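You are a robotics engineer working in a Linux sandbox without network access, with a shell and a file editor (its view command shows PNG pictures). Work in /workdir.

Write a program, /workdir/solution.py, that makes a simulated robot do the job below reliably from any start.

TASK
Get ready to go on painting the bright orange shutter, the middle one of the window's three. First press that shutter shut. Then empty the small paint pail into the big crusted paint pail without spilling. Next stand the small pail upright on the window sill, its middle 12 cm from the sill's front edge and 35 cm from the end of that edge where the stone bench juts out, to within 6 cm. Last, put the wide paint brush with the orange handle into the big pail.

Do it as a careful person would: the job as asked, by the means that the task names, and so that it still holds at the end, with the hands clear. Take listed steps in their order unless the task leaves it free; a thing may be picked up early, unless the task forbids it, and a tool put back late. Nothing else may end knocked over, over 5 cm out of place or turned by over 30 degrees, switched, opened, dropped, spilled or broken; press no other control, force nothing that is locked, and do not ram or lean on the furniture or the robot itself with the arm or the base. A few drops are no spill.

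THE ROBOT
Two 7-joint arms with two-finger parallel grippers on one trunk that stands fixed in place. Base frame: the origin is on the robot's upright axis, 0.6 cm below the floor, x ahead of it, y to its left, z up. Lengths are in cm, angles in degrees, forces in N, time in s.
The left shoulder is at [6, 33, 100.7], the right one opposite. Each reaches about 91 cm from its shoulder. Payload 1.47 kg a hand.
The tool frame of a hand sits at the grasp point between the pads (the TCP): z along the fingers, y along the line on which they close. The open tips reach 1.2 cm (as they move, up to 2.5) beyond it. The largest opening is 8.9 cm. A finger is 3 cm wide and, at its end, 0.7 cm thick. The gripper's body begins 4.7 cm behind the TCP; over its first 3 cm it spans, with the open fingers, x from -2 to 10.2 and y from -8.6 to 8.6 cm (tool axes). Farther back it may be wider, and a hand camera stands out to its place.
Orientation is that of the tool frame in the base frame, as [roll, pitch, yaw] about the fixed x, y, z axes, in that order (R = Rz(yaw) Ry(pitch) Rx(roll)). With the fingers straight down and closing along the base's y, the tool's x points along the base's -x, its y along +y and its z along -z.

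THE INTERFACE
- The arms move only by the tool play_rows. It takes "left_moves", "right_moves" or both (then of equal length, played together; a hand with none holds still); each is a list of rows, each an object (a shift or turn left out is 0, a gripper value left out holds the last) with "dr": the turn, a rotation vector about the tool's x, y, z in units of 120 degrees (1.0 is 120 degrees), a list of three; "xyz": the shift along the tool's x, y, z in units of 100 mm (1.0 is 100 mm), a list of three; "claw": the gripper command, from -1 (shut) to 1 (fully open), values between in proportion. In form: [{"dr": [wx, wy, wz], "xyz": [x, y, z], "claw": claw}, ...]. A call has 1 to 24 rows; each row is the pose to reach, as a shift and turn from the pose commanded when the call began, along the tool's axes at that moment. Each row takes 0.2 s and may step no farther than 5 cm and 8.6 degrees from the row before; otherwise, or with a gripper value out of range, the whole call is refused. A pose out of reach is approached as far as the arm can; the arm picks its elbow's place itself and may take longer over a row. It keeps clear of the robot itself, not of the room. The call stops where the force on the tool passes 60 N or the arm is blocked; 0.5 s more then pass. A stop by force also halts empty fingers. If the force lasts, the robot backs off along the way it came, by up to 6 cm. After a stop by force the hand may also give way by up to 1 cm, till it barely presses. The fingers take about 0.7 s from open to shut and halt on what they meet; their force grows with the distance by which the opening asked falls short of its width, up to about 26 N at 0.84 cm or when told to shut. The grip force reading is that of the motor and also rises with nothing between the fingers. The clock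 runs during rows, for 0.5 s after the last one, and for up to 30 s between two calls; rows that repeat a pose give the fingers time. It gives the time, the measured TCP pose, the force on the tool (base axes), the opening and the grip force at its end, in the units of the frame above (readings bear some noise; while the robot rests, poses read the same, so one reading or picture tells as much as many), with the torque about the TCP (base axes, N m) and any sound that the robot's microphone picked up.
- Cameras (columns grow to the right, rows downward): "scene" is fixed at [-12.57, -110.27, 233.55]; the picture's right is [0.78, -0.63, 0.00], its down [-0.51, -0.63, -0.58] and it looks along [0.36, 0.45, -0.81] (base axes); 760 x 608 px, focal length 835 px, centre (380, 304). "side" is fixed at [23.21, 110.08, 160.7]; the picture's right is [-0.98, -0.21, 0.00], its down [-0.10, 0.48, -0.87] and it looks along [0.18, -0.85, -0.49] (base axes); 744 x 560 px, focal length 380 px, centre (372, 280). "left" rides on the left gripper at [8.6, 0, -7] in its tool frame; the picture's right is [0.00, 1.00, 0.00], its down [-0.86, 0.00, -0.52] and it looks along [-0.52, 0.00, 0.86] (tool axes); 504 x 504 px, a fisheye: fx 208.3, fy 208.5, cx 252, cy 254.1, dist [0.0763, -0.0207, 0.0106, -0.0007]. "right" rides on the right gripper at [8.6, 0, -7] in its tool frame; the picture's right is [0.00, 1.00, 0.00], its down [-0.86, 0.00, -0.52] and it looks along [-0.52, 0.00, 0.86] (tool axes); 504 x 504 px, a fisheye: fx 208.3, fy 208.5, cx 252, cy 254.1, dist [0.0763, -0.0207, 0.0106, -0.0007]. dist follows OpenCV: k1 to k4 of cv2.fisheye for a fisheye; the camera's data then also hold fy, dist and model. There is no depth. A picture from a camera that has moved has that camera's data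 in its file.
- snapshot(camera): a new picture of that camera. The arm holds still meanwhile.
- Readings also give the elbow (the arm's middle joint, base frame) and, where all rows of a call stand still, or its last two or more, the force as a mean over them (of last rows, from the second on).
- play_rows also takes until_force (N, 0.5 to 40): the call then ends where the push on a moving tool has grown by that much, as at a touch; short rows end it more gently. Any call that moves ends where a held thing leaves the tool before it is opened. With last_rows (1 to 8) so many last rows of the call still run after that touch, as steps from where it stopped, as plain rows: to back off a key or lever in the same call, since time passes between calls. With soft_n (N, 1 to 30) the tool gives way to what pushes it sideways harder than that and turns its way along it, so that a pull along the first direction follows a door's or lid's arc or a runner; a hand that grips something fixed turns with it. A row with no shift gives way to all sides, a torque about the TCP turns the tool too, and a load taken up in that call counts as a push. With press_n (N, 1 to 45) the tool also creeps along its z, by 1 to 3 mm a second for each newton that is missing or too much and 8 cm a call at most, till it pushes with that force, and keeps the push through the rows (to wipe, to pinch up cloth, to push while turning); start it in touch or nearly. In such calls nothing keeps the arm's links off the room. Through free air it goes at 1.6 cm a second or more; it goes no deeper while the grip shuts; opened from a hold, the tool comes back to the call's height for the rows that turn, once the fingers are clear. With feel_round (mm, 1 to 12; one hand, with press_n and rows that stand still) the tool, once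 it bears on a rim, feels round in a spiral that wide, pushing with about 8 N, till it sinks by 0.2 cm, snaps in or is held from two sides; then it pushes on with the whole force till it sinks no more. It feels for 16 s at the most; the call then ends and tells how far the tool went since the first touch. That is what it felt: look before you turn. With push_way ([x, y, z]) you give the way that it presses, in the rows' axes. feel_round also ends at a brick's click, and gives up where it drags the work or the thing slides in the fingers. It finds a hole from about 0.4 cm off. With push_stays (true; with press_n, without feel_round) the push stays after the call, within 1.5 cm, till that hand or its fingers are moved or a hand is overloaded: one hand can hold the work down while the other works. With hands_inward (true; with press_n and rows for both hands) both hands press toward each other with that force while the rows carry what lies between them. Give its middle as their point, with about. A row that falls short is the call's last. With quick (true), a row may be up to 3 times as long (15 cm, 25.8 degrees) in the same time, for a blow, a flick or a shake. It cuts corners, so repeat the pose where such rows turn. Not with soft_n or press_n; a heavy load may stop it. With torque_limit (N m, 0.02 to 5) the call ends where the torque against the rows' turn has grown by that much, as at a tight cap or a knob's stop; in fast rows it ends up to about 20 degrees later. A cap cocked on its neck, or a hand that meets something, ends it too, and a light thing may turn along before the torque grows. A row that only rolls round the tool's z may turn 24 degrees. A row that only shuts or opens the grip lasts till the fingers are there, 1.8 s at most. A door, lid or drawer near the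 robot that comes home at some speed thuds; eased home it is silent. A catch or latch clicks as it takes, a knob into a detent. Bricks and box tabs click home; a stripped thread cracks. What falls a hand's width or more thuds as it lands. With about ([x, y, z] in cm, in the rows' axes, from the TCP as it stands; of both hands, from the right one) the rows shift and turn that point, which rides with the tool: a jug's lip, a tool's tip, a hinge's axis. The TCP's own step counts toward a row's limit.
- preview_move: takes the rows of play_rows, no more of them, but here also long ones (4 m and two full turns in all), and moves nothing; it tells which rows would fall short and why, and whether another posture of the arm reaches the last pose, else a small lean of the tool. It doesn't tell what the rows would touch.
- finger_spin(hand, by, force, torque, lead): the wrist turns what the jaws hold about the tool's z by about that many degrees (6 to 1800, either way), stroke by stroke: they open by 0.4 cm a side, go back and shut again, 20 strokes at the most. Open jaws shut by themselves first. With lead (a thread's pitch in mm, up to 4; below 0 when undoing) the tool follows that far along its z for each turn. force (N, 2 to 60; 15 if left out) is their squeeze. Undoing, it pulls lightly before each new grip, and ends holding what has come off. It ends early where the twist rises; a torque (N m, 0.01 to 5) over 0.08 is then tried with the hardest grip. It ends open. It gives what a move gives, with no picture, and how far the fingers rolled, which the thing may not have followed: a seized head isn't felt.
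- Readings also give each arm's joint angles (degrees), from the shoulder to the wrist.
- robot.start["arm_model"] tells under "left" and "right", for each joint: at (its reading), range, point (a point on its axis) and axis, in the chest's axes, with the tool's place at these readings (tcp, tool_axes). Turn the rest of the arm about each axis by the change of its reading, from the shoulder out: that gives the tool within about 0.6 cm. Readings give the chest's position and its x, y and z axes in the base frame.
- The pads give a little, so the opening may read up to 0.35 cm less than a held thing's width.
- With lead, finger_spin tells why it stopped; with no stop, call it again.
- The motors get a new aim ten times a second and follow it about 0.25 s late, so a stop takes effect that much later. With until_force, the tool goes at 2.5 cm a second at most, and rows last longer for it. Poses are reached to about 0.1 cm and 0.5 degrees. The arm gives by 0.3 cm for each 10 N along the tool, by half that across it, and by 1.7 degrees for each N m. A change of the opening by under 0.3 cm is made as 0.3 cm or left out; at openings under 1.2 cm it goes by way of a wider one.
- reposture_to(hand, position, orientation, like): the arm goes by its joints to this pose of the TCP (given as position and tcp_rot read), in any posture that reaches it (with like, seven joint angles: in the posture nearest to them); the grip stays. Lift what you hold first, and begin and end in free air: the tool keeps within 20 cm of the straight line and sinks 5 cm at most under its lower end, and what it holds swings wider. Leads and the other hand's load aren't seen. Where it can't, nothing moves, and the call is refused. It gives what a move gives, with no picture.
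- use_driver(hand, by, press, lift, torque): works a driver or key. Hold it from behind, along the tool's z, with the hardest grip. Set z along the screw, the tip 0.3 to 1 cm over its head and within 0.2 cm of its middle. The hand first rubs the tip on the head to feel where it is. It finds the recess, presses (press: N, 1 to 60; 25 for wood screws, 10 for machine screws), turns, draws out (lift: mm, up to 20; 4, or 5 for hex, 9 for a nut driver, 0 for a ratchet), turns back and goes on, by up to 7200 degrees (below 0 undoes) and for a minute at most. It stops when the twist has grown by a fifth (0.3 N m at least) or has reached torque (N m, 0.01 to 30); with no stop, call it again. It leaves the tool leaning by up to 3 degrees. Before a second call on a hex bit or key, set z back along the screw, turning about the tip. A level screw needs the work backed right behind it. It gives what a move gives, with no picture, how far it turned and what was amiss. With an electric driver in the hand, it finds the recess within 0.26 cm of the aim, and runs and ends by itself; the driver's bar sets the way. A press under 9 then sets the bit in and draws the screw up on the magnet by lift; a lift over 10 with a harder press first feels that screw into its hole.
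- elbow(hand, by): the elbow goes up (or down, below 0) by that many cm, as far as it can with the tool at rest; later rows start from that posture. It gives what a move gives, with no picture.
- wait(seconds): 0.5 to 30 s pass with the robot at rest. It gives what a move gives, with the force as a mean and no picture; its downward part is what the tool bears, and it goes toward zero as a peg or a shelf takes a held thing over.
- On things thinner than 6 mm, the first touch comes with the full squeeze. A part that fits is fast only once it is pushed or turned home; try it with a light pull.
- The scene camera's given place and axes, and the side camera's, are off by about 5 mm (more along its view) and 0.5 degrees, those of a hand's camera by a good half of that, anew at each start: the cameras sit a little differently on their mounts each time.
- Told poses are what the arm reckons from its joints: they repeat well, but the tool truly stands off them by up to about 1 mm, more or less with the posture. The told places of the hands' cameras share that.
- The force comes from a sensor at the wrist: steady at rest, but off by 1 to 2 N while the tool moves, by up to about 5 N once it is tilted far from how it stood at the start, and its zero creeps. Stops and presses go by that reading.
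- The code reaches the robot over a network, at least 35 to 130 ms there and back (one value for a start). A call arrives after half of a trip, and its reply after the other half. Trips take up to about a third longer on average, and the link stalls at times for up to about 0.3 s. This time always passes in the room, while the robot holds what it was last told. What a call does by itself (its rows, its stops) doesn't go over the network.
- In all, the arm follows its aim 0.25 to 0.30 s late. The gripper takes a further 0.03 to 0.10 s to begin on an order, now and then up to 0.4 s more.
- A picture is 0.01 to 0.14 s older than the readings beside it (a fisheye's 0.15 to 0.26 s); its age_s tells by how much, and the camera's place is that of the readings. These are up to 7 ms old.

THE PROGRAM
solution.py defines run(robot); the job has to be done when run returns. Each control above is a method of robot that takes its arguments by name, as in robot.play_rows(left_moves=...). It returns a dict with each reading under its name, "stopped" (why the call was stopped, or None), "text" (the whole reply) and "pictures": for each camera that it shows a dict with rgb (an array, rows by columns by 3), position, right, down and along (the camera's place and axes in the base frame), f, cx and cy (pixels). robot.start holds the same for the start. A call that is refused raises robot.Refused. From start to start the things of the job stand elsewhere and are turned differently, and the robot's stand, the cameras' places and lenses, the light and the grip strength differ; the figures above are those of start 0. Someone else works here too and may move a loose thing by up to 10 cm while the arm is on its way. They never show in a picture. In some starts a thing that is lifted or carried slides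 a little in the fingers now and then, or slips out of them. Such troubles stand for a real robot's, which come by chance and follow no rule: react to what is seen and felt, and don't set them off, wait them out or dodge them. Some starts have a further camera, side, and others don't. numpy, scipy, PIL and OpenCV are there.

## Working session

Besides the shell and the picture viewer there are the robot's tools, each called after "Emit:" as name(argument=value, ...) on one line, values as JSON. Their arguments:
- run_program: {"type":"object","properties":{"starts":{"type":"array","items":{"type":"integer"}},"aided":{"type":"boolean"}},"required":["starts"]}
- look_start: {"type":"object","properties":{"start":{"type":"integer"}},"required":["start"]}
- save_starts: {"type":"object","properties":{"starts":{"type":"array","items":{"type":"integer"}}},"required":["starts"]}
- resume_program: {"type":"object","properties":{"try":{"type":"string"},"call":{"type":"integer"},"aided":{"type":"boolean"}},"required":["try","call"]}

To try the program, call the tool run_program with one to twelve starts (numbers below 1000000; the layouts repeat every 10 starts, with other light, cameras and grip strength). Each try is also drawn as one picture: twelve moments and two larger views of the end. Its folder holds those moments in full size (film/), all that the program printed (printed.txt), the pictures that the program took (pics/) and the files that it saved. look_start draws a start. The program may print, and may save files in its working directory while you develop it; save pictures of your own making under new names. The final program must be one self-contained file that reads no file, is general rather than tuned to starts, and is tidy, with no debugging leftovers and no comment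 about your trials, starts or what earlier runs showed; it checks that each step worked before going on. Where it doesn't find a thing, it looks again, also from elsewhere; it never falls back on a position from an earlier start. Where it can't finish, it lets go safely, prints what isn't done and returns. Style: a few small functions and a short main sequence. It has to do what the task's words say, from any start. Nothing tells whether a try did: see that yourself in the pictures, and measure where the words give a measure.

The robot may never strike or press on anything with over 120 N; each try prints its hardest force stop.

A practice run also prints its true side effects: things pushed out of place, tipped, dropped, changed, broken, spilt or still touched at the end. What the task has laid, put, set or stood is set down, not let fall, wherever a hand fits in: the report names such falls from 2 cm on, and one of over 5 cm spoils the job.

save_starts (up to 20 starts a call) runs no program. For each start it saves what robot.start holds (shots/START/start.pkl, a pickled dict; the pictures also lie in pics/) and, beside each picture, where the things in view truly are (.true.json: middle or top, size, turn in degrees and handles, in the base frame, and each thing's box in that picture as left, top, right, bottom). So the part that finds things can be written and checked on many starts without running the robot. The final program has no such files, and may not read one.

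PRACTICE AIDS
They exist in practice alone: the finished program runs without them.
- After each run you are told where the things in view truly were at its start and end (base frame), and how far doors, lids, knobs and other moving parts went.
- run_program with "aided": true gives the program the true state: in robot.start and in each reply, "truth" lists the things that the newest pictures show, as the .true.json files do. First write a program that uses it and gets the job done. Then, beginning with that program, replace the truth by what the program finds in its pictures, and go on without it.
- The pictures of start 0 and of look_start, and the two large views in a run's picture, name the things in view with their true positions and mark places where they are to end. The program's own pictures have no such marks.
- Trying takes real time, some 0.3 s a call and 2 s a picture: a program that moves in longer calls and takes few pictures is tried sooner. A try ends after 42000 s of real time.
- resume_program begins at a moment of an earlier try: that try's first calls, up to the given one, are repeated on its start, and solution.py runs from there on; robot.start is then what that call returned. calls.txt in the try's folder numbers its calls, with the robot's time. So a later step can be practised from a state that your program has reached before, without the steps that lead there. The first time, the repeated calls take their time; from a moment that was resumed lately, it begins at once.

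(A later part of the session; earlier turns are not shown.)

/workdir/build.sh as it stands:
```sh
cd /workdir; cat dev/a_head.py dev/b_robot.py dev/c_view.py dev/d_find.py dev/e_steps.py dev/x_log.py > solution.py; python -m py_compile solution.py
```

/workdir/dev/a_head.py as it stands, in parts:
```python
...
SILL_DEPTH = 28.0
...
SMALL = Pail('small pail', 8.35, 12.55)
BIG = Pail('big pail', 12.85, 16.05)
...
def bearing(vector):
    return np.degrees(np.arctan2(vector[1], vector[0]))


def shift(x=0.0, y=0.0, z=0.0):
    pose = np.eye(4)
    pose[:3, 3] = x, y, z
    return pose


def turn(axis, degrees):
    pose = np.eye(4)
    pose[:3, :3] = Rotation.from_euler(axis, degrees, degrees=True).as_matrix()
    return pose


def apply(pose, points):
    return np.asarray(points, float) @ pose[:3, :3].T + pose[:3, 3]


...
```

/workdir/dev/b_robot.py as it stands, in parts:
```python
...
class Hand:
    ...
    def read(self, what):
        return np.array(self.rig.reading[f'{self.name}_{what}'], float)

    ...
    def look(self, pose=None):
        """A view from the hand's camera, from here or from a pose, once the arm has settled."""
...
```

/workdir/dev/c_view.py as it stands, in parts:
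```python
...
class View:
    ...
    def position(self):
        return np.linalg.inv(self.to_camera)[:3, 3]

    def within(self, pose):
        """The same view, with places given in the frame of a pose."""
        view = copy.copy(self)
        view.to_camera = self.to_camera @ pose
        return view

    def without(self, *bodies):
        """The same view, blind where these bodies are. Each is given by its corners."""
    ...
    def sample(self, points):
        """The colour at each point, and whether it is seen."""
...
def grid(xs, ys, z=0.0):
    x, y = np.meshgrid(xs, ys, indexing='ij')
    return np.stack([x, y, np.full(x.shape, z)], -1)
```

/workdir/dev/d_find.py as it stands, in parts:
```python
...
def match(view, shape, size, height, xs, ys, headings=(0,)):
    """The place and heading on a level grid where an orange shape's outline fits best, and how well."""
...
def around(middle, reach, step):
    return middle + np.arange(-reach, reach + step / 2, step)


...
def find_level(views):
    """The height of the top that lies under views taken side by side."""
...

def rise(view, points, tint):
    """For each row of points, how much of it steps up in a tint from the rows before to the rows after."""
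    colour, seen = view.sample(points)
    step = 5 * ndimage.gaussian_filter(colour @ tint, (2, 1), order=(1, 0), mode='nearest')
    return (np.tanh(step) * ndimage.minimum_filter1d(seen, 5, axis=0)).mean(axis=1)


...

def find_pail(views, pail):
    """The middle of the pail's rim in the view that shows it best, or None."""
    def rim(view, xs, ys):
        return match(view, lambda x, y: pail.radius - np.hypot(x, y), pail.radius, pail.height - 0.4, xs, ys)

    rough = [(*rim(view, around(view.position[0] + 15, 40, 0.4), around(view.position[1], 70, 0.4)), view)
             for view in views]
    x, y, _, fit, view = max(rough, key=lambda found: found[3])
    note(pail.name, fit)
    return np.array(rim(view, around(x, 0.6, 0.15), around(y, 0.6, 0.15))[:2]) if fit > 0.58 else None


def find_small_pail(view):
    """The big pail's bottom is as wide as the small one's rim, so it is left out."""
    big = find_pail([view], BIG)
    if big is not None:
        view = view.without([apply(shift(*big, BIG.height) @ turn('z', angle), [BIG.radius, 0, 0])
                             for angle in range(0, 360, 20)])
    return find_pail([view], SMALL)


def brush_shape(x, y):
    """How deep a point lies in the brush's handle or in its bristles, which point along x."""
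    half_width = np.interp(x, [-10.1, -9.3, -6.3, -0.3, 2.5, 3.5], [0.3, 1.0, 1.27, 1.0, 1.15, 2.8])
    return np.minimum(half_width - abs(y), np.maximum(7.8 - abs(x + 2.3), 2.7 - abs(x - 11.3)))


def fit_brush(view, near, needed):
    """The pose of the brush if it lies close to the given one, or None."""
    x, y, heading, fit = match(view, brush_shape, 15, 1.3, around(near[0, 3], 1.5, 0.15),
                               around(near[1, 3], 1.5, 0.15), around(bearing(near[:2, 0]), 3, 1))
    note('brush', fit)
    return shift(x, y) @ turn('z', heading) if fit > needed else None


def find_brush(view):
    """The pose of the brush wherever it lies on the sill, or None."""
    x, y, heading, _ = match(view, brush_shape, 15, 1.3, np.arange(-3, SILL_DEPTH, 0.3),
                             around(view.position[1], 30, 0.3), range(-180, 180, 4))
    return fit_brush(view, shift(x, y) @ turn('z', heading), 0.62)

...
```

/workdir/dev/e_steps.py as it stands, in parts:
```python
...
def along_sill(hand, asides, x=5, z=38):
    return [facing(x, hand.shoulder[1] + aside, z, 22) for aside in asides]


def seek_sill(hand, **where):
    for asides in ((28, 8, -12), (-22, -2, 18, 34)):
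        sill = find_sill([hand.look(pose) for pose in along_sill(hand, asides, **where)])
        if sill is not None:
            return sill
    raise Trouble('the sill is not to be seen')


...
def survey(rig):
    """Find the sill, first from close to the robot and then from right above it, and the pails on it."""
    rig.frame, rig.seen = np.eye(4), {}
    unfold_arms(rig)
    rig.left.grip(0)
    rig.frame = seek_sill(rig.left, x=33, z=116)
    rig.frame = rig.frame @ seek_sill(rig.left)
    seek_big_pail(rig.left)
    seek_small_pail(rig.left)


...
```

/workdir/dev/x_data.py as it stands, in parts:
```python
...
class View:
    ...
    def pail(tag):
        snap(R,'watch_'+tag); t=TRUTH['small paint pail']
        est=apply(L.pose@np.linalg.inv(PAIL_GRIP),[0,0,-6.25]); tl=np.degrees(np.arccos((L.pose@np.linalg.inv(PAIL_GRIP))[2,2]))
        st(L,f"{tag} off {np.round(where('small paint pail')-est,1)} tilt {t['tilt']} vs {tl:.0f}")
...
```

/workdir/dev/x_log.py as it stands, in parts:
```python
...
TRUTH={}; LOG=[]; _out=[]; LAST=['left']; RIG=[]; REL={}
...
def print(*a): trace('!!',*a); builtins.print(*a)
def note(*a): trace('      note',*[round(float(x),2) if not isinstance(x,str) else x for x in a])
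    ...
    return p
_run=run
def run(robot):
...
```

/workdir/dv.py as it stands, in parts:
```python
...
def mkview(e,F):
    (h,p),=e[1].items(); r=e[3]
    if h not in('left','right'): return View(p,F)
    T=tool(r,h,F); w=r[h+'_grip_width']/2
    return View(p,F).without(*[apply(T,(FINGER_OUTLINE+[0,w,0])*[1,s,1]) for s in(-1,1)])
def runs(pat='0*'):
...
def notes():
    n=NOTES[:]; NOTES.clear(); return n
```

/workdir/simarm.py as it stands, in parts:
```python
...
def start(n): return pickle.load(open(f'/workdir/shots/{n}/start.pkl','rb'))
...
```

```bash
cd /workdir && python - <<'E'
p='dev/d_find.py'; s=open(p).read()
a=s.index('def rise'); b=s.index('def brush_shape')
s=s[:a]+'''def find_pail(views, pail):
    """The middle of the pail's rim in the view that shows it best, or None."""
    def rim(view, xs, ys):
        return match(view, lambda x, y: pail.radius - np.hypot(x, y), pail.radius, pail.height - 0.4, xs, ys)

    rough = [(*rim(view, around(view.position[0] + 15, 40, 0.4), around(view.position[1], 70, 0.4)), view)
             for view in views]
    x, y, _, fit, view = max(rough, key=lambda found: found[3])
    note(pail.name, fit)
    return np.array(rim(view, around(x, 0.6, 0.15), around(y, 0.6, 0.15))[:2]) if fit > 0.58 else None


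def big_pail_outline(place):
    return [apply(shift(*place, z) @ turn('z', angle), [radius, 0, 0]) for angle in range(0, 360, 20)
            for radius, z in ((0.8 * BIG.radius, 0), (BIG.radius + 0.5, BIG.height))]


def find_small_pail(view):
    """The big pail's bottom is as wide as the small one's rim, so that pail is left out."""
    big = find_pail([view], BIG)
    return find_pail([view if big is None else view.without(big_pail_outline(big))], SMALL)


def find_pail_foot(views):
    """The spot on the sill where the big pail stands, or None."""
    level = shift(z=find_level(views))
    big = find_pail([view.within(level) for view in views], BIG)
    return None if big is None else level @ shift(*big)


def rise(view, points, tint):
    """For each row of points, how much of it steps up in a tint from the rows before to the rows after."""
    colour, seen = view.sample(points)
    step = 5 * ndimage.gaussian_filter(colour @ tint, (2, 1), order=(1, 0), mode='nearest')
    step /= np.hypot(1, ndimage.maximum_filter1d(abs(step), 9, axis=0))
    return np.maximum((step * ndimage.minimum_filter1d(seen, 5, axis=0)).mean(axis=1), 0)


def best_edge(views, poses, points, tint):
    """Of the rows of points, laid out from each pose, the clearest edge: how clear, and the pose at its start."""
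    fits = np.mean([[rise(view, apply(pose, points), tint) ** 0.5 for pose in poses] for view in views], axis=0) ** 2
    k, row = np.unravel_index(fits.argmax(), fits.shape)
    return fits.max(), poses[k] @ shift(*points[row, 0])


def find_sill(views):
    """The sill's frame, or None. Its top is redder than what lies beyond its front edge and the bench's edge."""
    foot = find_pail_foot(views)
    if foot is None:
        return None
    views = [view.within(foot).without(big_pail_outline((0, 0))) for view in views]
    before_pail = grid(np.arange(BIG.radius - SILL_DEPTH - 3, -1, 0.25), np.arange(-45, 75))
    front, edge = best_edge(views, [turn('z', yaw) for yaw in around(0, 14, 0.25)], before_pail, [12, -10, 0])
    beyond_pail = grid(np.arange(0, -22, -0.5), np.arange(65, 165, 0.25)).swapaxes(0, 1)
    bench, corner = best_edge(views, [edge], beyond_pail, [8, -5, 0])
    note('sill', front, bench)
    return foot @ corner if front > 0.22 and bench > 0.35 else None


'''+s[b:]
open(p,'w').write(s)
p='dev/e_steps.py'; s=open(p).read()
s=s.replace("z, 22) for aside in asides]","z, 30) for aside in asides]")
s=s.replace('''def seek_sill(hand, **where):
    for asides in ((28, 8, -12), (-22, -2, 18, 34)):
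        sill = find_sill([hand.look(pose) for pose in along_sill(hand, asides, **where)])
        if sill is not None:
            return sill
''','''def seek_frame(hand, find, x, z):
    """Look from a row of poses, and from another if need be, and work in the frame found there."""
    for asides in ((28, 8, -12), (-22, -2, 18, 34)):
        frame = find([hand.look(pose) for pose in along_sill(hand, asides, x, z)])
        if frame is not None:
            hand.rig.frame = hand.rig.frame @ frame
            return
''')
s=s.replace('''    rig.frame = seek_sill(rig.left, x=33, z=116)
    rig.frame = rig.frame @ seek_sill(rig.left)
''','''    seek_frame(rig.left, find_pail_foot, 33, 116)
    seek_frame(rig.left, find_sill, -6, 38)
''')
open(p,'w').write(s)
p='dev/x_log.py'; s=open(p).read()
s=s.replace("_run=run","""_survey=survey
def survey(rig):
    _survey(rig)
    if TRUTH:
        top=np.array(TRUTH['wide window sill']['top']); piv=np.array(TRUTH['orange shutter']['pivot'])
        D=np.linalg.inv(shift(*top)@turn('z',bearing(top-piv)-96.1)@shift(-13.5,32))@rig.frame
        print('frame err',D[:3,3].round(1),round(bearing(D[:2,0]),1))
_run=run""")
open(p,'w').write(s)
E
cat > v10.py <<'E'
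from dv import *
import time,sys
for n,L,s,F in runs(sys.argv[1]):
    V=[mkview(e,np.eye(4)) for e in L[3:6]]
    t=time.time(); G=find_sill(V); t=time.time()-t
    if G is None: print(n,None,notes()); continue
    D=np.linalg.inv(F)@G
    print(n,D[:3,3].round(1),round(bearing(D[:2,0]),1),'goal err',(apply(D,[12,-35,0])-[12,-35,0]).round(1),round(t,1),notes())
E
python v10.py '010*'; sh build.sh; sed -n '22,200p' runs/010_start4/trace.txt | cut -c1-170
```

```text
010_start20 [ 0.8 -0.5  0.1] -0.4 goal err [ 0.5 -0.6  0.1] 1.1 [('big pail', 1.05), ('sill', 0.54, 0.53)]
010_start26 [ 0.4 -0.4 -0.4] -0.0 goal err [ 0.4 -0.4 -0.4] 1.2 [('big pail', 0.99), ('sill', 0.39, 0.68)]
010_start4 [0.3 0.  0.6] -0.1 goal err [0.3 0.  0.6] 1.1 [('big pail', 0.98), ('sill', 0.47, 0.71)]
010_start8 [0.8 0.3 0.1] -0.1 goal err [0.7 0.3 0.1] 1.1 [('big pail', 1.08), ('sill', 0.33, 0.71)]
      look 6
      note big pail 0.9
      seen big pail err [0.6 0.1]
      look 7
      note big pail 0.9
      note small pail 1.12
      seen small pail err [ 0.1 -0.3]
!! moved shut_shutter/seek_shutter plaster chip [  23.1 -149.8   -0.3] -> [  24.4 -163.    -0.4] 0 -16.0 14.0
  37.2 shut_shutter/seek_shutter r [-0.0, -157.4, 36.0] F [0.6, 0.2, -0.2] w 8.88 q [-56, -42, -27, 142, 24, 64, -80]  
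!! moved shut_shutter/seek_shutter plaster chip [  24.4 -163.    -0.4] -> [  23.1 -149.8   -0.3] 0 14.0 -16.0
!! moved shut_shutter/seek_shutter plaster chip [  23.1 -149.8   -0.3] -> [  24.4 -163.    -0.4] 0 -16.0 14.0
!! moved shut_shutter/seek_shutter plaster chip [  24.4 -163.    -0.4] -> [  23.1 -149.8   -0.3] 0 14.0 -16.0
!! moved shut_shutter/seek_shutter plaster chip [  23.1 -149.8   -0.3] -> [  24.4 -163.    -0.4] 0 -16.0 14.0
      look 8
      note shutter 0.4 -164.24 13.0 29.1
!! moved shut_shutter/seek_shutter/reaches plaster chip [  24.4 -163.    -0.4] -> [  23.1 -149.8   -0.3] 0 14.0 -16.0
!! moved shut_shutter/seek_shutter/reaches plaster chip [  23.1 -149.8   -0.3] -> [  24.4 -163.    -0.4] 0 -16.0 14.0
!! moved shut_shutter/seek_shutter plaster chip [  24.4 -163.    -0.4] -> [  23.1 -149.8   -0.3] 0 14.0 -16.0
  39.9 shut_shutter/seek_shutter r [-0.0, -146.2, 36.0] F [0.3, 0.4, -0.7] w 8.88 q [-63, -66, -16, 156, 24, 72, -70]  
      look 9
      note shutter 0.37 -162.24 13.0 28.5
  43.0 shut_shutter r [13.0, -140.2, 38.0] F [0.5, -0.2, -0.3] w 0.0 q [-41, -74, -2, 172, 65, 35, -76]  
!! moved shut_shutter/meets plaster chip [  23.1 -149.8   -0.3] -> [  24.4 -163.    -0.4] 0 -16.0 14.0
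  49.5 shut_shutter/meets r [26.4, -140.2, 38.0] F [-2.9, 1.4, -0.8] w 0.0 q [-27, -34, 4, 149, 106, 18, -111] stopped in row 16 (right hand): the force on the tool chang
!! moved shut_shutter plaster chip [  24.4 -163.    -0.4] -> [  23.1 -149.8   -0.3] 0 14.0 -16.0
  51.1 shut_shutter r [13.0, -140.2, 38.0] F [0.6, 0.2, -0.8] w 8.88 q [-39, -73, -4, 172, 63, 33, -75]  
  52.6 shut_shutter/seek_shutter r [-0.1, -144.1, 36.1] F [0.7, 0.0, -0.7] w 8.88 q [-62, -72, -16, 158, 23, 73, -66]  
      look 10
      note shutter 0.39 -163.24 1.0 29.1
  57.1 empty_pail/take_pail/seek_small_pail l [4.6, -45.6, 30.0] F [-0.1, 0.0, -0.3] w 0.0 q [-4, -41, -19, 146, -6, 59, -24]  
      look 11
      note big pail 0.61
      note small pail 1.14
      seen small pail err [-0.2  0.2]
  61.0 empty_pail/take_pail/seek_big_pail r [3.3, -111.3, 38.2] F [1.0, -0.3, -0.3] w 8.88 q [-34, -83, 14, 154, 54, 94, -68]  
      look 12
      note big pail 1.04
      seen big pail err [ 0.5 -0.8]
  64.5 empty_pail/take_pail l [9.8, -54.2, 19.6] F [-0.6, 0.6, 0.2] w 4.56 q [0, -22, 1, 150, -18, 48, -9]  
  65.7 empty_pail/take_pail/load l [9.8, -54.2, 19.6] F [-0.74, 0.4, -0.02] w 4.56 q [0, -22, 1, 150, -18, 48, -9]  
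      look 13
      note small pail 0.89
  72.4 empty_pail/take_pail/meets l [10.8, -52.6, 9.8] F [-0.7, 0.6, -0.2] w 4.56 q [-4, -5, 1, 153, -30, 29, 0]  
  73.8 empty_pail/take_pail/grip l [10.7, -52.5, 9.8] F [-0.84, 0.97, 0.63] w 1.48 q [-4, -5, 0, 153, -29, 28, -1]  
      held small paint pail [ 0.2 -5.7  6.2]
  75.2 empty_pail/take_pail l [10.7, -52.5, 11.0] F [-0.9, 0.4, -8.2] w 1.4 q [-4, -7, 0, 153, -26, 30, -3]  
  76.4 empty_pail/take_pail/load l [10.7, -52.5, 11.0] F [-0.9, 0.39, -8.19] w 1.4 q [-4, -7, 0, 153, -26, 30, -3]  
  79.5 empty_pail l [10.7, -52.8, 30.6] F [0.1, 1.5, -7.4] w 1.4 q [0, -26, 0, 135, -15, 66, -16]  
  80.4 empty_pail/seek_big_pail r [3.3, -112.2, 38.0] F [1.0, -0.2, -0.1] w 8.88 q [-34, -82, 13, 155, 53, 94, -69]  
      look 14
      note big pail 1.03
      seen big pail err [ 0.4 -0.9]
  87.9 empty_pail l [10.8, -85.0, 30.3] F [-0.5, 0.6, -8.0] w 1.4 q [13, -4, 33, 112, -11, 80, 35]  
  88.7 empty_pail l [10.7, -85.1, 30.3] F [-0.7, 0.9, -8.1] w 1.4 q [13, -4, 33, 112, -11, 80, 35]  
      look 15
      note big pail 0.74
      seen big pail err [ 0.3 -0.7]
  91.0 empty_pail l [10.7, -84.8, 30.4] F [-0.7, 0.8, -8.1] w 1.4 q [13, -4, 32, 112, -10, 80, 34]  
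  94.8 empty_pail/tilt_pail l [10.0, -91.3, 34.3] F [0.0, -0.1, -7.8] w 1.4 q [13, -8, 29, 110, 8, 75, 28]  
      look 16
 102.4 empty_pail/tilt_pail l [9.9, -92.7, 37.0] F [1.2, -0.8, -6.8] w 1.44 q [14, -15, 18, 120, 41, 68, 5]  
!! slid empty_pail/tilt_pail small paint pail [-0.2 -0.9 -0.5] 75
 107.8 empty_pail/tilt_pail l [10.4, -87.2, 35.0] F [1.6, -1.5, -1.4] w 1.32 q [12, -15, 2, 134, 68, 77, -26]  
 113.2 empty_pail/tilt_pail l [11.2, -79.7, 34.5] F [1.9, -2.0, 1.6] w 1.32 q [5, 1, -11, 136, 79, 106, -48]  
 115.7 empty_pail/tilt_pail l [11.6, -77.0, 33.7] F [1.9, -1.3, 2.0] w 1.32 q [2, 11, -12, 134, 81, 118, -55]  
 119.2 empty_pail/load l [11.6, -77.0, 33.7] F [1.92, -1.39, 1.91] w 1.32 q [2, 11, -12, 134, 81, 118, -55]  
 124.7 empty_pail/tilt_pail l [10.6, -84.8, 30.4] F [-0.7, 0.5, -0.9] w 1.32 q [13, -5, 32, 112, -10, 80, 35]  
 125.8 empty_pail/load l [10.6, -84.9, 30.4] F [-0.67, 0.58, -1.09] w 1.32 q [13, -4, 32, 112, -10, 80, 35]  
      look 17
      note big pail 0.78
      seen big pail err [ 0.2 -0.8]
 132.6 stand_pail/set_pail_down l [10.4, -41.9, 28.4] F [-0.3, 0.5, -1.3] w 1.32 q [-4, -21, -11, 135, -19, 58, -28]  
 134.7 stand_pail/set_pail_down l [10.1, -41.9, 14.3] F [-0.7, 0.5, -1.3] w 1.36 q [-7, -8, -13, 148, -25, 32, -21]  
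 135.8 stand_pail/set_pail_down/load l [10.1, -41.8, 14.3] F [-0.68, 0.59, -1.32] w 1.36 q [-7, -8, -13, 148, -25, 32, -21]  
 139.4 stand_pail/set_pail_down/meets l [10.2, -41.9, 9.5] F [-0.9, 0.1, 0.9] w 1.36 q [-8, 0, -13, 149, -29, 23, -17] stopped in row 15 (left hand): the force on the too
 140.8 stand_pail/set_pail_down/release/grip l [10.2, -41.9, 9.5] F [-0.62, 0.55, 0.14] w 4.56 q [-8, 0, -13, 149, -29, 22, -17]  
 142.4 stand_pail/set_pail_down l [9.4, -44.5, 19.1] F [-0.9, 0.3, -0.4] w 4.56 q [-5, -18, -10, 148, -22, 42, -21]  
 144.7 stand_pail/seek_small_pail l [4.2, -35.1, 30.0] F [0.0, 0.2, -0.3] w 4.56 q [-8, -28, -29, 135, -4, 58, -40]  
      look 18
      note big pail 0.35
      note small pail 1.17
      seen small pail err [-0.1  0.2]
      look 19
      note big pail 1.1
      seen big pail err [ 0.3 -0.8]
 149.9 put_brush/take_brush/seek_brush r [4.9, -145.2, 28.0] F [0.4, 0.2, -0.2] w 8.88 q [-65, -53, 6, 158, 25, 64, -63]  
!! moved put_brush/take_brush/seek_brush plaster chip [  23.1 -149.8   -0.3] -> [  26.  -155.8   -0.4] 0 -16.0 -86.0
!! moved put_brush/take_brush/seek_brush plaster chip [  26.  -155.8   -0.4] -> [  26.8 -159.8   -0.4] 0 -86.0 -46.0
!! moved put_brush/take_brush/seek_brush plaster chip [  26.8 -159.8   -0.4] -> [  16.4 -121.1   -0. ] 0 -46.0 4.0
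      look 20
      note brush 0.82
      seen brush err [ 0.  -0.3]
!! moved put_brush/take_brush/first_free/reaches plaster chip [  16.4 -121.1   -0. ] -> [ 2.320e+01 -1.497e+02  1.000e-01] 0 4.0 54.0
!! moved put_brush/take_brush/first_free/reaches plaster chip [  23.1 -149.8   -0.3] -> [  26.  -155.8   -0.4] 0 -16.0 -86.0
!! moved put_brush/take_brush/first_free/reaches plaster chip [  26.  -155.8   -0.4] -> [  26.8 -159.8   -0.4] 0 -86.0 -46.0
!! moved put_brush/take_brush/first_free/reaches plaster chip [  26.8 -159.8   -0.4] -> [  16.4 -121.1   -0. ] 0 -46.0 4.0
!! moved put_brush/take_brush plaster chip [  16.4 -121.1   -0. ] -> [ 2.320e+01 -1.497e+02  1.000e-01] 0 4.0 54.0
!! moved put_brush/take_brush plaster chip [  23.1 -149.8   -0.3] -> [  16.4 -121.1   -0. ] 0 -16.0 4.0
!! moved put_brush/take_brush plaster chip [  16.4 -121.1   -0. ] -> [  26.  -155.8   -0.4] 0 4.0 -86.0
!! moved put_brush/take_brush plaster chip [  26.  -155.8   -0.4] -> [  26.8 -159.8   -0.4] 0 -86.0 -46.0
!! moved put_brush/take_brush plaster chip [  26.8 -159.8   -0.4] -> [  24.4 -163.    -0.4] 0 -46.0 14.0
!! moved put_brush/take_brush plaster chip [  24.4 -163.    -0.4] -> [  22.8 -116.4   -0.4] 0 14.0 -36.0
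 153.8 put_brush/take_brush r [4.0, -141.8, 12.7] F [0.6, -0.1, -0.5] w 5.48 q [-47, -33, -24, 174, 40, 45, -122]  
!! moved put_brush/take_brush plaster chip [  22.8 -116.4   -0.4] -> [ 2.320e+01 -1.497e+02  1.000e-01] 0 -36.0 54.0
!! moved put_brush/take_brush plaster chip [  23.1 -149.8   -0.3] -> [  16.4 -121.1   -0. ] 0 -16.0 4.0
!! moved put_brush/take_brush plaster chip [  16.4 -121.1   -0. ] -> [  26.  -155.8   -0.4] 0 4.0 -86.0
!! moved put_brush/take_brush plaster chip [  26.  -155.8   -0.4] -> [  26.8 -159.8   -0.4] 0 -86.0 -46.0
!! moved put_brush/take_brush plaster chip [  26.8 -159.8   -0.4] -> [  24.4 -163.    -0.4] 0 -46.0 14.0
!! moved put_brush/take_brush plaster chip [  24.4 -163.    -0.4] -> [  22.8 -116.4   -0.4] 0 14.0 -36.0
!! moved put_brush/take_brush plaster chip [  22.8 -116.4   -0.4] -> [  15.3 -154.1   -0.4] 0 -36.0 -56.0
!! moved put_brush/take_brush plaster chip [  15.3 -154.1   -0.4] -> [  21.4 -152.    -0.4] 0 -56.0 -36.0
!! moved put_brush/take_brush plaster chip [  21.4 -152.    -0.4] -> [ 2.320e+01 -1.497e+02  1.000e-01] 0 -36.0 54.0
!! moved put_brush/take_brush plaster chip [  23.1 -149.8   -0.3] -> [  20.9 -156.5   -0.4] 0 -16.0 54.0
!! moved put_brush/take_brush plaster chip [  20.9 -156.5   -0.4] -> [  18.4 -159.6   -0.4] 0 54.0 2.0
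!! moved put_brush/take_brush plaster chip [  18.4 -159.6   -0.4] -> [  19.6 -159.    -0.4] 0 2.0 -78.0
!! moved put_brush/take_brush plaster chip [  19.6 -159.    -0.4] -> [  16.4 -121.1   -0. ] 0 -78.0 4.0
      look 21
      note brush 0.82
!! moved put_brush/take_brush plaster chip [  16.4 -121.1   -0. ] -> [  15.3 -154.1   -0.4] 0 4.0 -56.0
!! moved put_brush/take_brush plaster chip [  15.3 -154.1   -0.4] -> [ 2.320e+01 -1.497e+02  1.000e-01] 0 -56.0 54.0
!! moved put_brush/take_brush plaster chip [ 2.320e+01 -1.497e+02  1.000e-01] -> [  21.4 -152.    -0.4] 0 54.0 -36.0
!! moved put_brush/take_brush plaster chip [  21.4 -152.    -0.4] -> [  23.1 -149.8   -0.3] 0 -36.0 -16.0
!! moved put_brush/take_brush plaster chip [  23.1 -149.8   -0.3] -> [  16.4 -121.1   -0. ] 0 -16.0 4.0
!! moved put_brush/take_brush plaster chip [  16.3 -121.2   -0.3] -> [  20.9 -156.5   -0.4] 0 -66.0 54.0
!! moved put_brush/take_brush plaster chip [  20.9 -156.5   -0.4] -> [  23.2 -125.3   -0.4] 0 54.0 -16.0
!! moved put_brush/take_brush plaster chip [  23.2 -125.3   -0.4] -> [  18.6 -120.4   -0. ] 0 -16.0 44.0
 156.2 put_brush/take_brush r [6.8, -140.0, 5.5] F [0.8, 0.3, -0.6] w 5.48 q [-26, -8, -29, 170, 80, 35, -151]  
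!! moved put_brush/take_brush plaster chip [  18.6 -120.4   -0. ] -> [  15.3 -154.1   -0.4] 0 44.0 -56.0
!! moved put_brush/take_brush plaster chip [  15.3 -154.1   -0.4] -> [ 2.320e+01 -1.497e+02  1.000e-01] 0 -56.0 54.0
!! moved put_brush/take_brush plaster chip [ 2.320e+01 -1.497e+02  1.000e-01] -> [  21.4 -152.    -0.4] 0 54.0 -36.0
!! moved put_brush/take_brush plaster chip [  21.4 -152.    -0.4] -> [  23.1 -149.8   -0.3] 0 -36.0 -16.0
!! moved put_brush/take_brush plaster chip [  23.1 -149.8   -0.3] -> [  16.4 -121.1   -0. ] 0 -16.0 4.0
!! moved put_brush/take_brush plaster chip [  16.3 -121.2   -0.3] -> [  20.9 -156.5   -0.4] 0 -66.0 54.0
!! moved put_brush/take_brush plaster chip [  20.9 -156.5   -0.4] -> [  23.2 -125.3   -0.4] 0 54.0 -16.0
!! moved put_brush/take_brush plaster chip [  23.2 -125.3   -0.4] -> [  18.6 -120.4   -0. ] 0 -16.0 44.0
!! moved put_brush/take_brush plaster chip [  18.6 -120.4   -0. ] -> [  19.4 -149.9   -0.4] 0 44.0 81.0
!! moved put_brush/take_brush plaster chip [  19.4 -149.9   -0.4] -> [  15.3 -154.1   -0.4] 0 81.0 -56.0
!! moved put_brush/take_brush plaster chip [  15.3 -154.1   -0.4] -> [ 2.320e+01 -1.497e+02  1.000e-01] 0 -56.0 54.0
!! moved put_brush/take_brush plaster chip [ 2.320e+01 -1.497e+02  1.000e-01] -> [  21.4 -152.    -0.4] 0 54.0 -36.0
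!! moved put_brush/take_brush plaster chip [  21.4 -152.    -0.4] -> [  23.1 -149.8   -0.3] 0 -36.0 -16.0
!! moved put_brush/take_brush plaster chip [  23.1 -149.8   -0.3] -> [   3.7 -120.6   -0.4] 0 -16.0 -96.0
!! moved put_brush/take_brush plaster chip [   3.7 -120.6   -0.4] -> [  21.2 -153.6   -0.4] 0 -96.0 36.0
!! moved put_brush/take_brush plaster chip [  21.2 -153.6   -0.4] -> [  23.  -153.1   -0.4] 0 36.0 9.0
!! moved put_brush/take_brush plaster chip [  23.  -153.1   -0.4] -> [  16.4 -121.1   -0. ] 0 9.0 4.0
      look 22
      note brush 0.67
!! moved put_brush/take_brush/load plaster chip [  16.3 -121.2   -0.3] -> [  19.4 -149.9   -0.4] 0 -66.0 81.0
!! moved put_brush/take_brush/load plaster chip [  19.4 -149.9   -0.4] -> [  15.3 -154.1   -0.4] 0 81.0 -56.0
!! moved put_brush/take_brush/load plaster chip [  15.3 -154.1   -0.4] -> [ 2.320e+01 -1.497e+02  1.000e-01] 0 -56.0 54.0
!! moved put_brush/take_brush/load plaster chip [ 2.320e+01 -1.497e+02  1.000e-01] -> [  21.4 -152.    -0.4] 0 54.0 -36.0
!! moved put_brush/take_brush/load plaster chip [  21.4 -152.    -0.4] -> [  23.1 -149.8   -0.3] 0 -36.0 -16.0
!! moved put_brush/take_brush/load plaster chip [  23.1 -149.8   -0.3] -> [   3.7 -120.6   -0.4] 0 -16.0 -96.0
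!! moved put_brush/take_brush/load plaster chip [   3.7 -120.6   -0.4] -> [  21.2 -153.6   -0.4] 0 -96.0 36.0
!! moved put_brush/take_brush/load plaster chip [  21.2 -153.6   -0.4] -> [  23.  -153.1   -0.4] 0 36.0 9.0
!! moved put_brush/take_brush/load plaster chip [  23.  -153.1   -0.4] -> [  16.4 -121.1   -0. ] 0 9.0 4.0
 158.7 put_brush/take_brush/load r [6.8, -139.9, 5.5] F [0.85, -0.08, -0.44] w 5.48 q [-26, -9, -29, 170, 80, 35, -151]  
!! moved put_brush/take_brush plaster chip [  16.3 -121.2   -0.3] -> [  19.4 -149.9   -0.4] 0 -66.0 81.0
!! moved put_brush/take_brush plaster chip [  19.4 -149.9   -0.4] -> [  15.3 -154.1   -0.4] 0 81.0 -56.0
!! moved put_brush/take_brush plaster chip [  15.3 -154.1   -0.4] -> [ 2.320e+01 -1.497e+02  1.000e-01] 0 -56.0 54.0
!! moved put_brush/take_brush plaster chip [ 2.320e+01 -1.497e+02  1.000e-01] -> [  21.4 -152.    -0.4] 0 54.0 -36.0
!! moved put_brush/take_brush plaster chip [  21.4 -152.    -0.4] -> [  23.1 -149.8   -0.3] 0 -36.0 -16.0
!! moved put_brush/take_brush plaster chip [  23.1 -149.8   -0.3] -> [   3.7 -120.6   -0.4] 0 -16.0 -96.0
!! moved put_brush/take_brush plaster chip [   3.7 -120.6   -0.4] -> [  21.2 -153.6   -0.4] 0 -96.0 36.0
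!! moved put_brush/take_brush plaster chip [  21.2 -153.6   -0.4] -> [  23.  -153.1   -0.4] 0 36.0 9.0
!! moved put_brush/take_brush plaster chip [  23.  -153.1   -0.4] -> [  16.4 -121.1   -0. ] 0 9.0 4.0
 159.5 put_brush/take_brush r [6.7, -140.1, 5.5] F [0.9, -0.1, -0.5] w 5.48 q [-27, -8, -29, 169, 78, 36, -151]  
!! moved put_brush/take_brush/meets plaster chip [  16.3 -121.2   -0.3] -> [  19.4 -149.9   -0.4] 0 -66.0 81.0
!! moved put_brush/take_brush/meets plaster chip [  19.4 -149.9   -0.4] -> [  15.3 -154.1   -0.4] 0 81.0 -56.0
!! moved put_brush/take_brush/meets plaster chip [  15.3 -154.1   -0.4] -> [ 2.320e+01 -1.497e+02  1.000e-01] 0 -56.0 54.0
!! moved put_brush/take_brush/meets plaster chip [ 2.320e+01 -1.497e+02  1.000e-01] -> [  21.4 -152.    -0.4] 0 54.0 -36.0
!! moved put_brush/take_brush/meets plaster chip [  21.4 -152.    -0.4] -> [  23.1 -149.8   -0.3] 0 -36.0 -16.0
!! moved put_brush/take_brush/meets plaster chip [  23.1 -149.8   -0.3] -> [  21.2 -153.6   -0.4] 0 -16.0 36.0
!! moved put_brush/take_brush/meets plaster chip [  21.2 -153.6   -0.4] -> [   3.7 -120.6   -0.4] 0 36.0 -96.0
!! moved put_brush/take_brush/meets plaster chip [   3.7 -120.6   -0.4] -> [  23.  -153.1   -0.4] 0 -96.0 9.0
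!! moved put_brush/take_brush/meets plaster chip [  23.  -153.1   -0.4] -> [  16.3 -121.2   -0.3] 0 9.0 -66.0
 162.9 put_brush/take_brush/meets r [6.8, -140.2, 2.1] F [0.3, 0.0, 0.7] w 5.48 q [-26, 5, -29, 165, 90, 41, -163] stopped in row 14 (right hand): the force on the tool c
!! moved put_brush/take_brush plaster chip [  16.4 -121.1   -0. ] -> [  19.4 -149.9   -0.4] 0 4.0 81.0
!! moved put_brush/take_brush plaster chip [  19.4 -149.9   -0.4] -> [  15.3 -154.1   -0.4] 0 81.0 -56.0
!! moved put_brush/take_brush plaster chip [  15.3 -154.1   -0.4] -> [ 2.320e+01 -1.497e+02  1.000e-01] 0 -56.0 54.0
```

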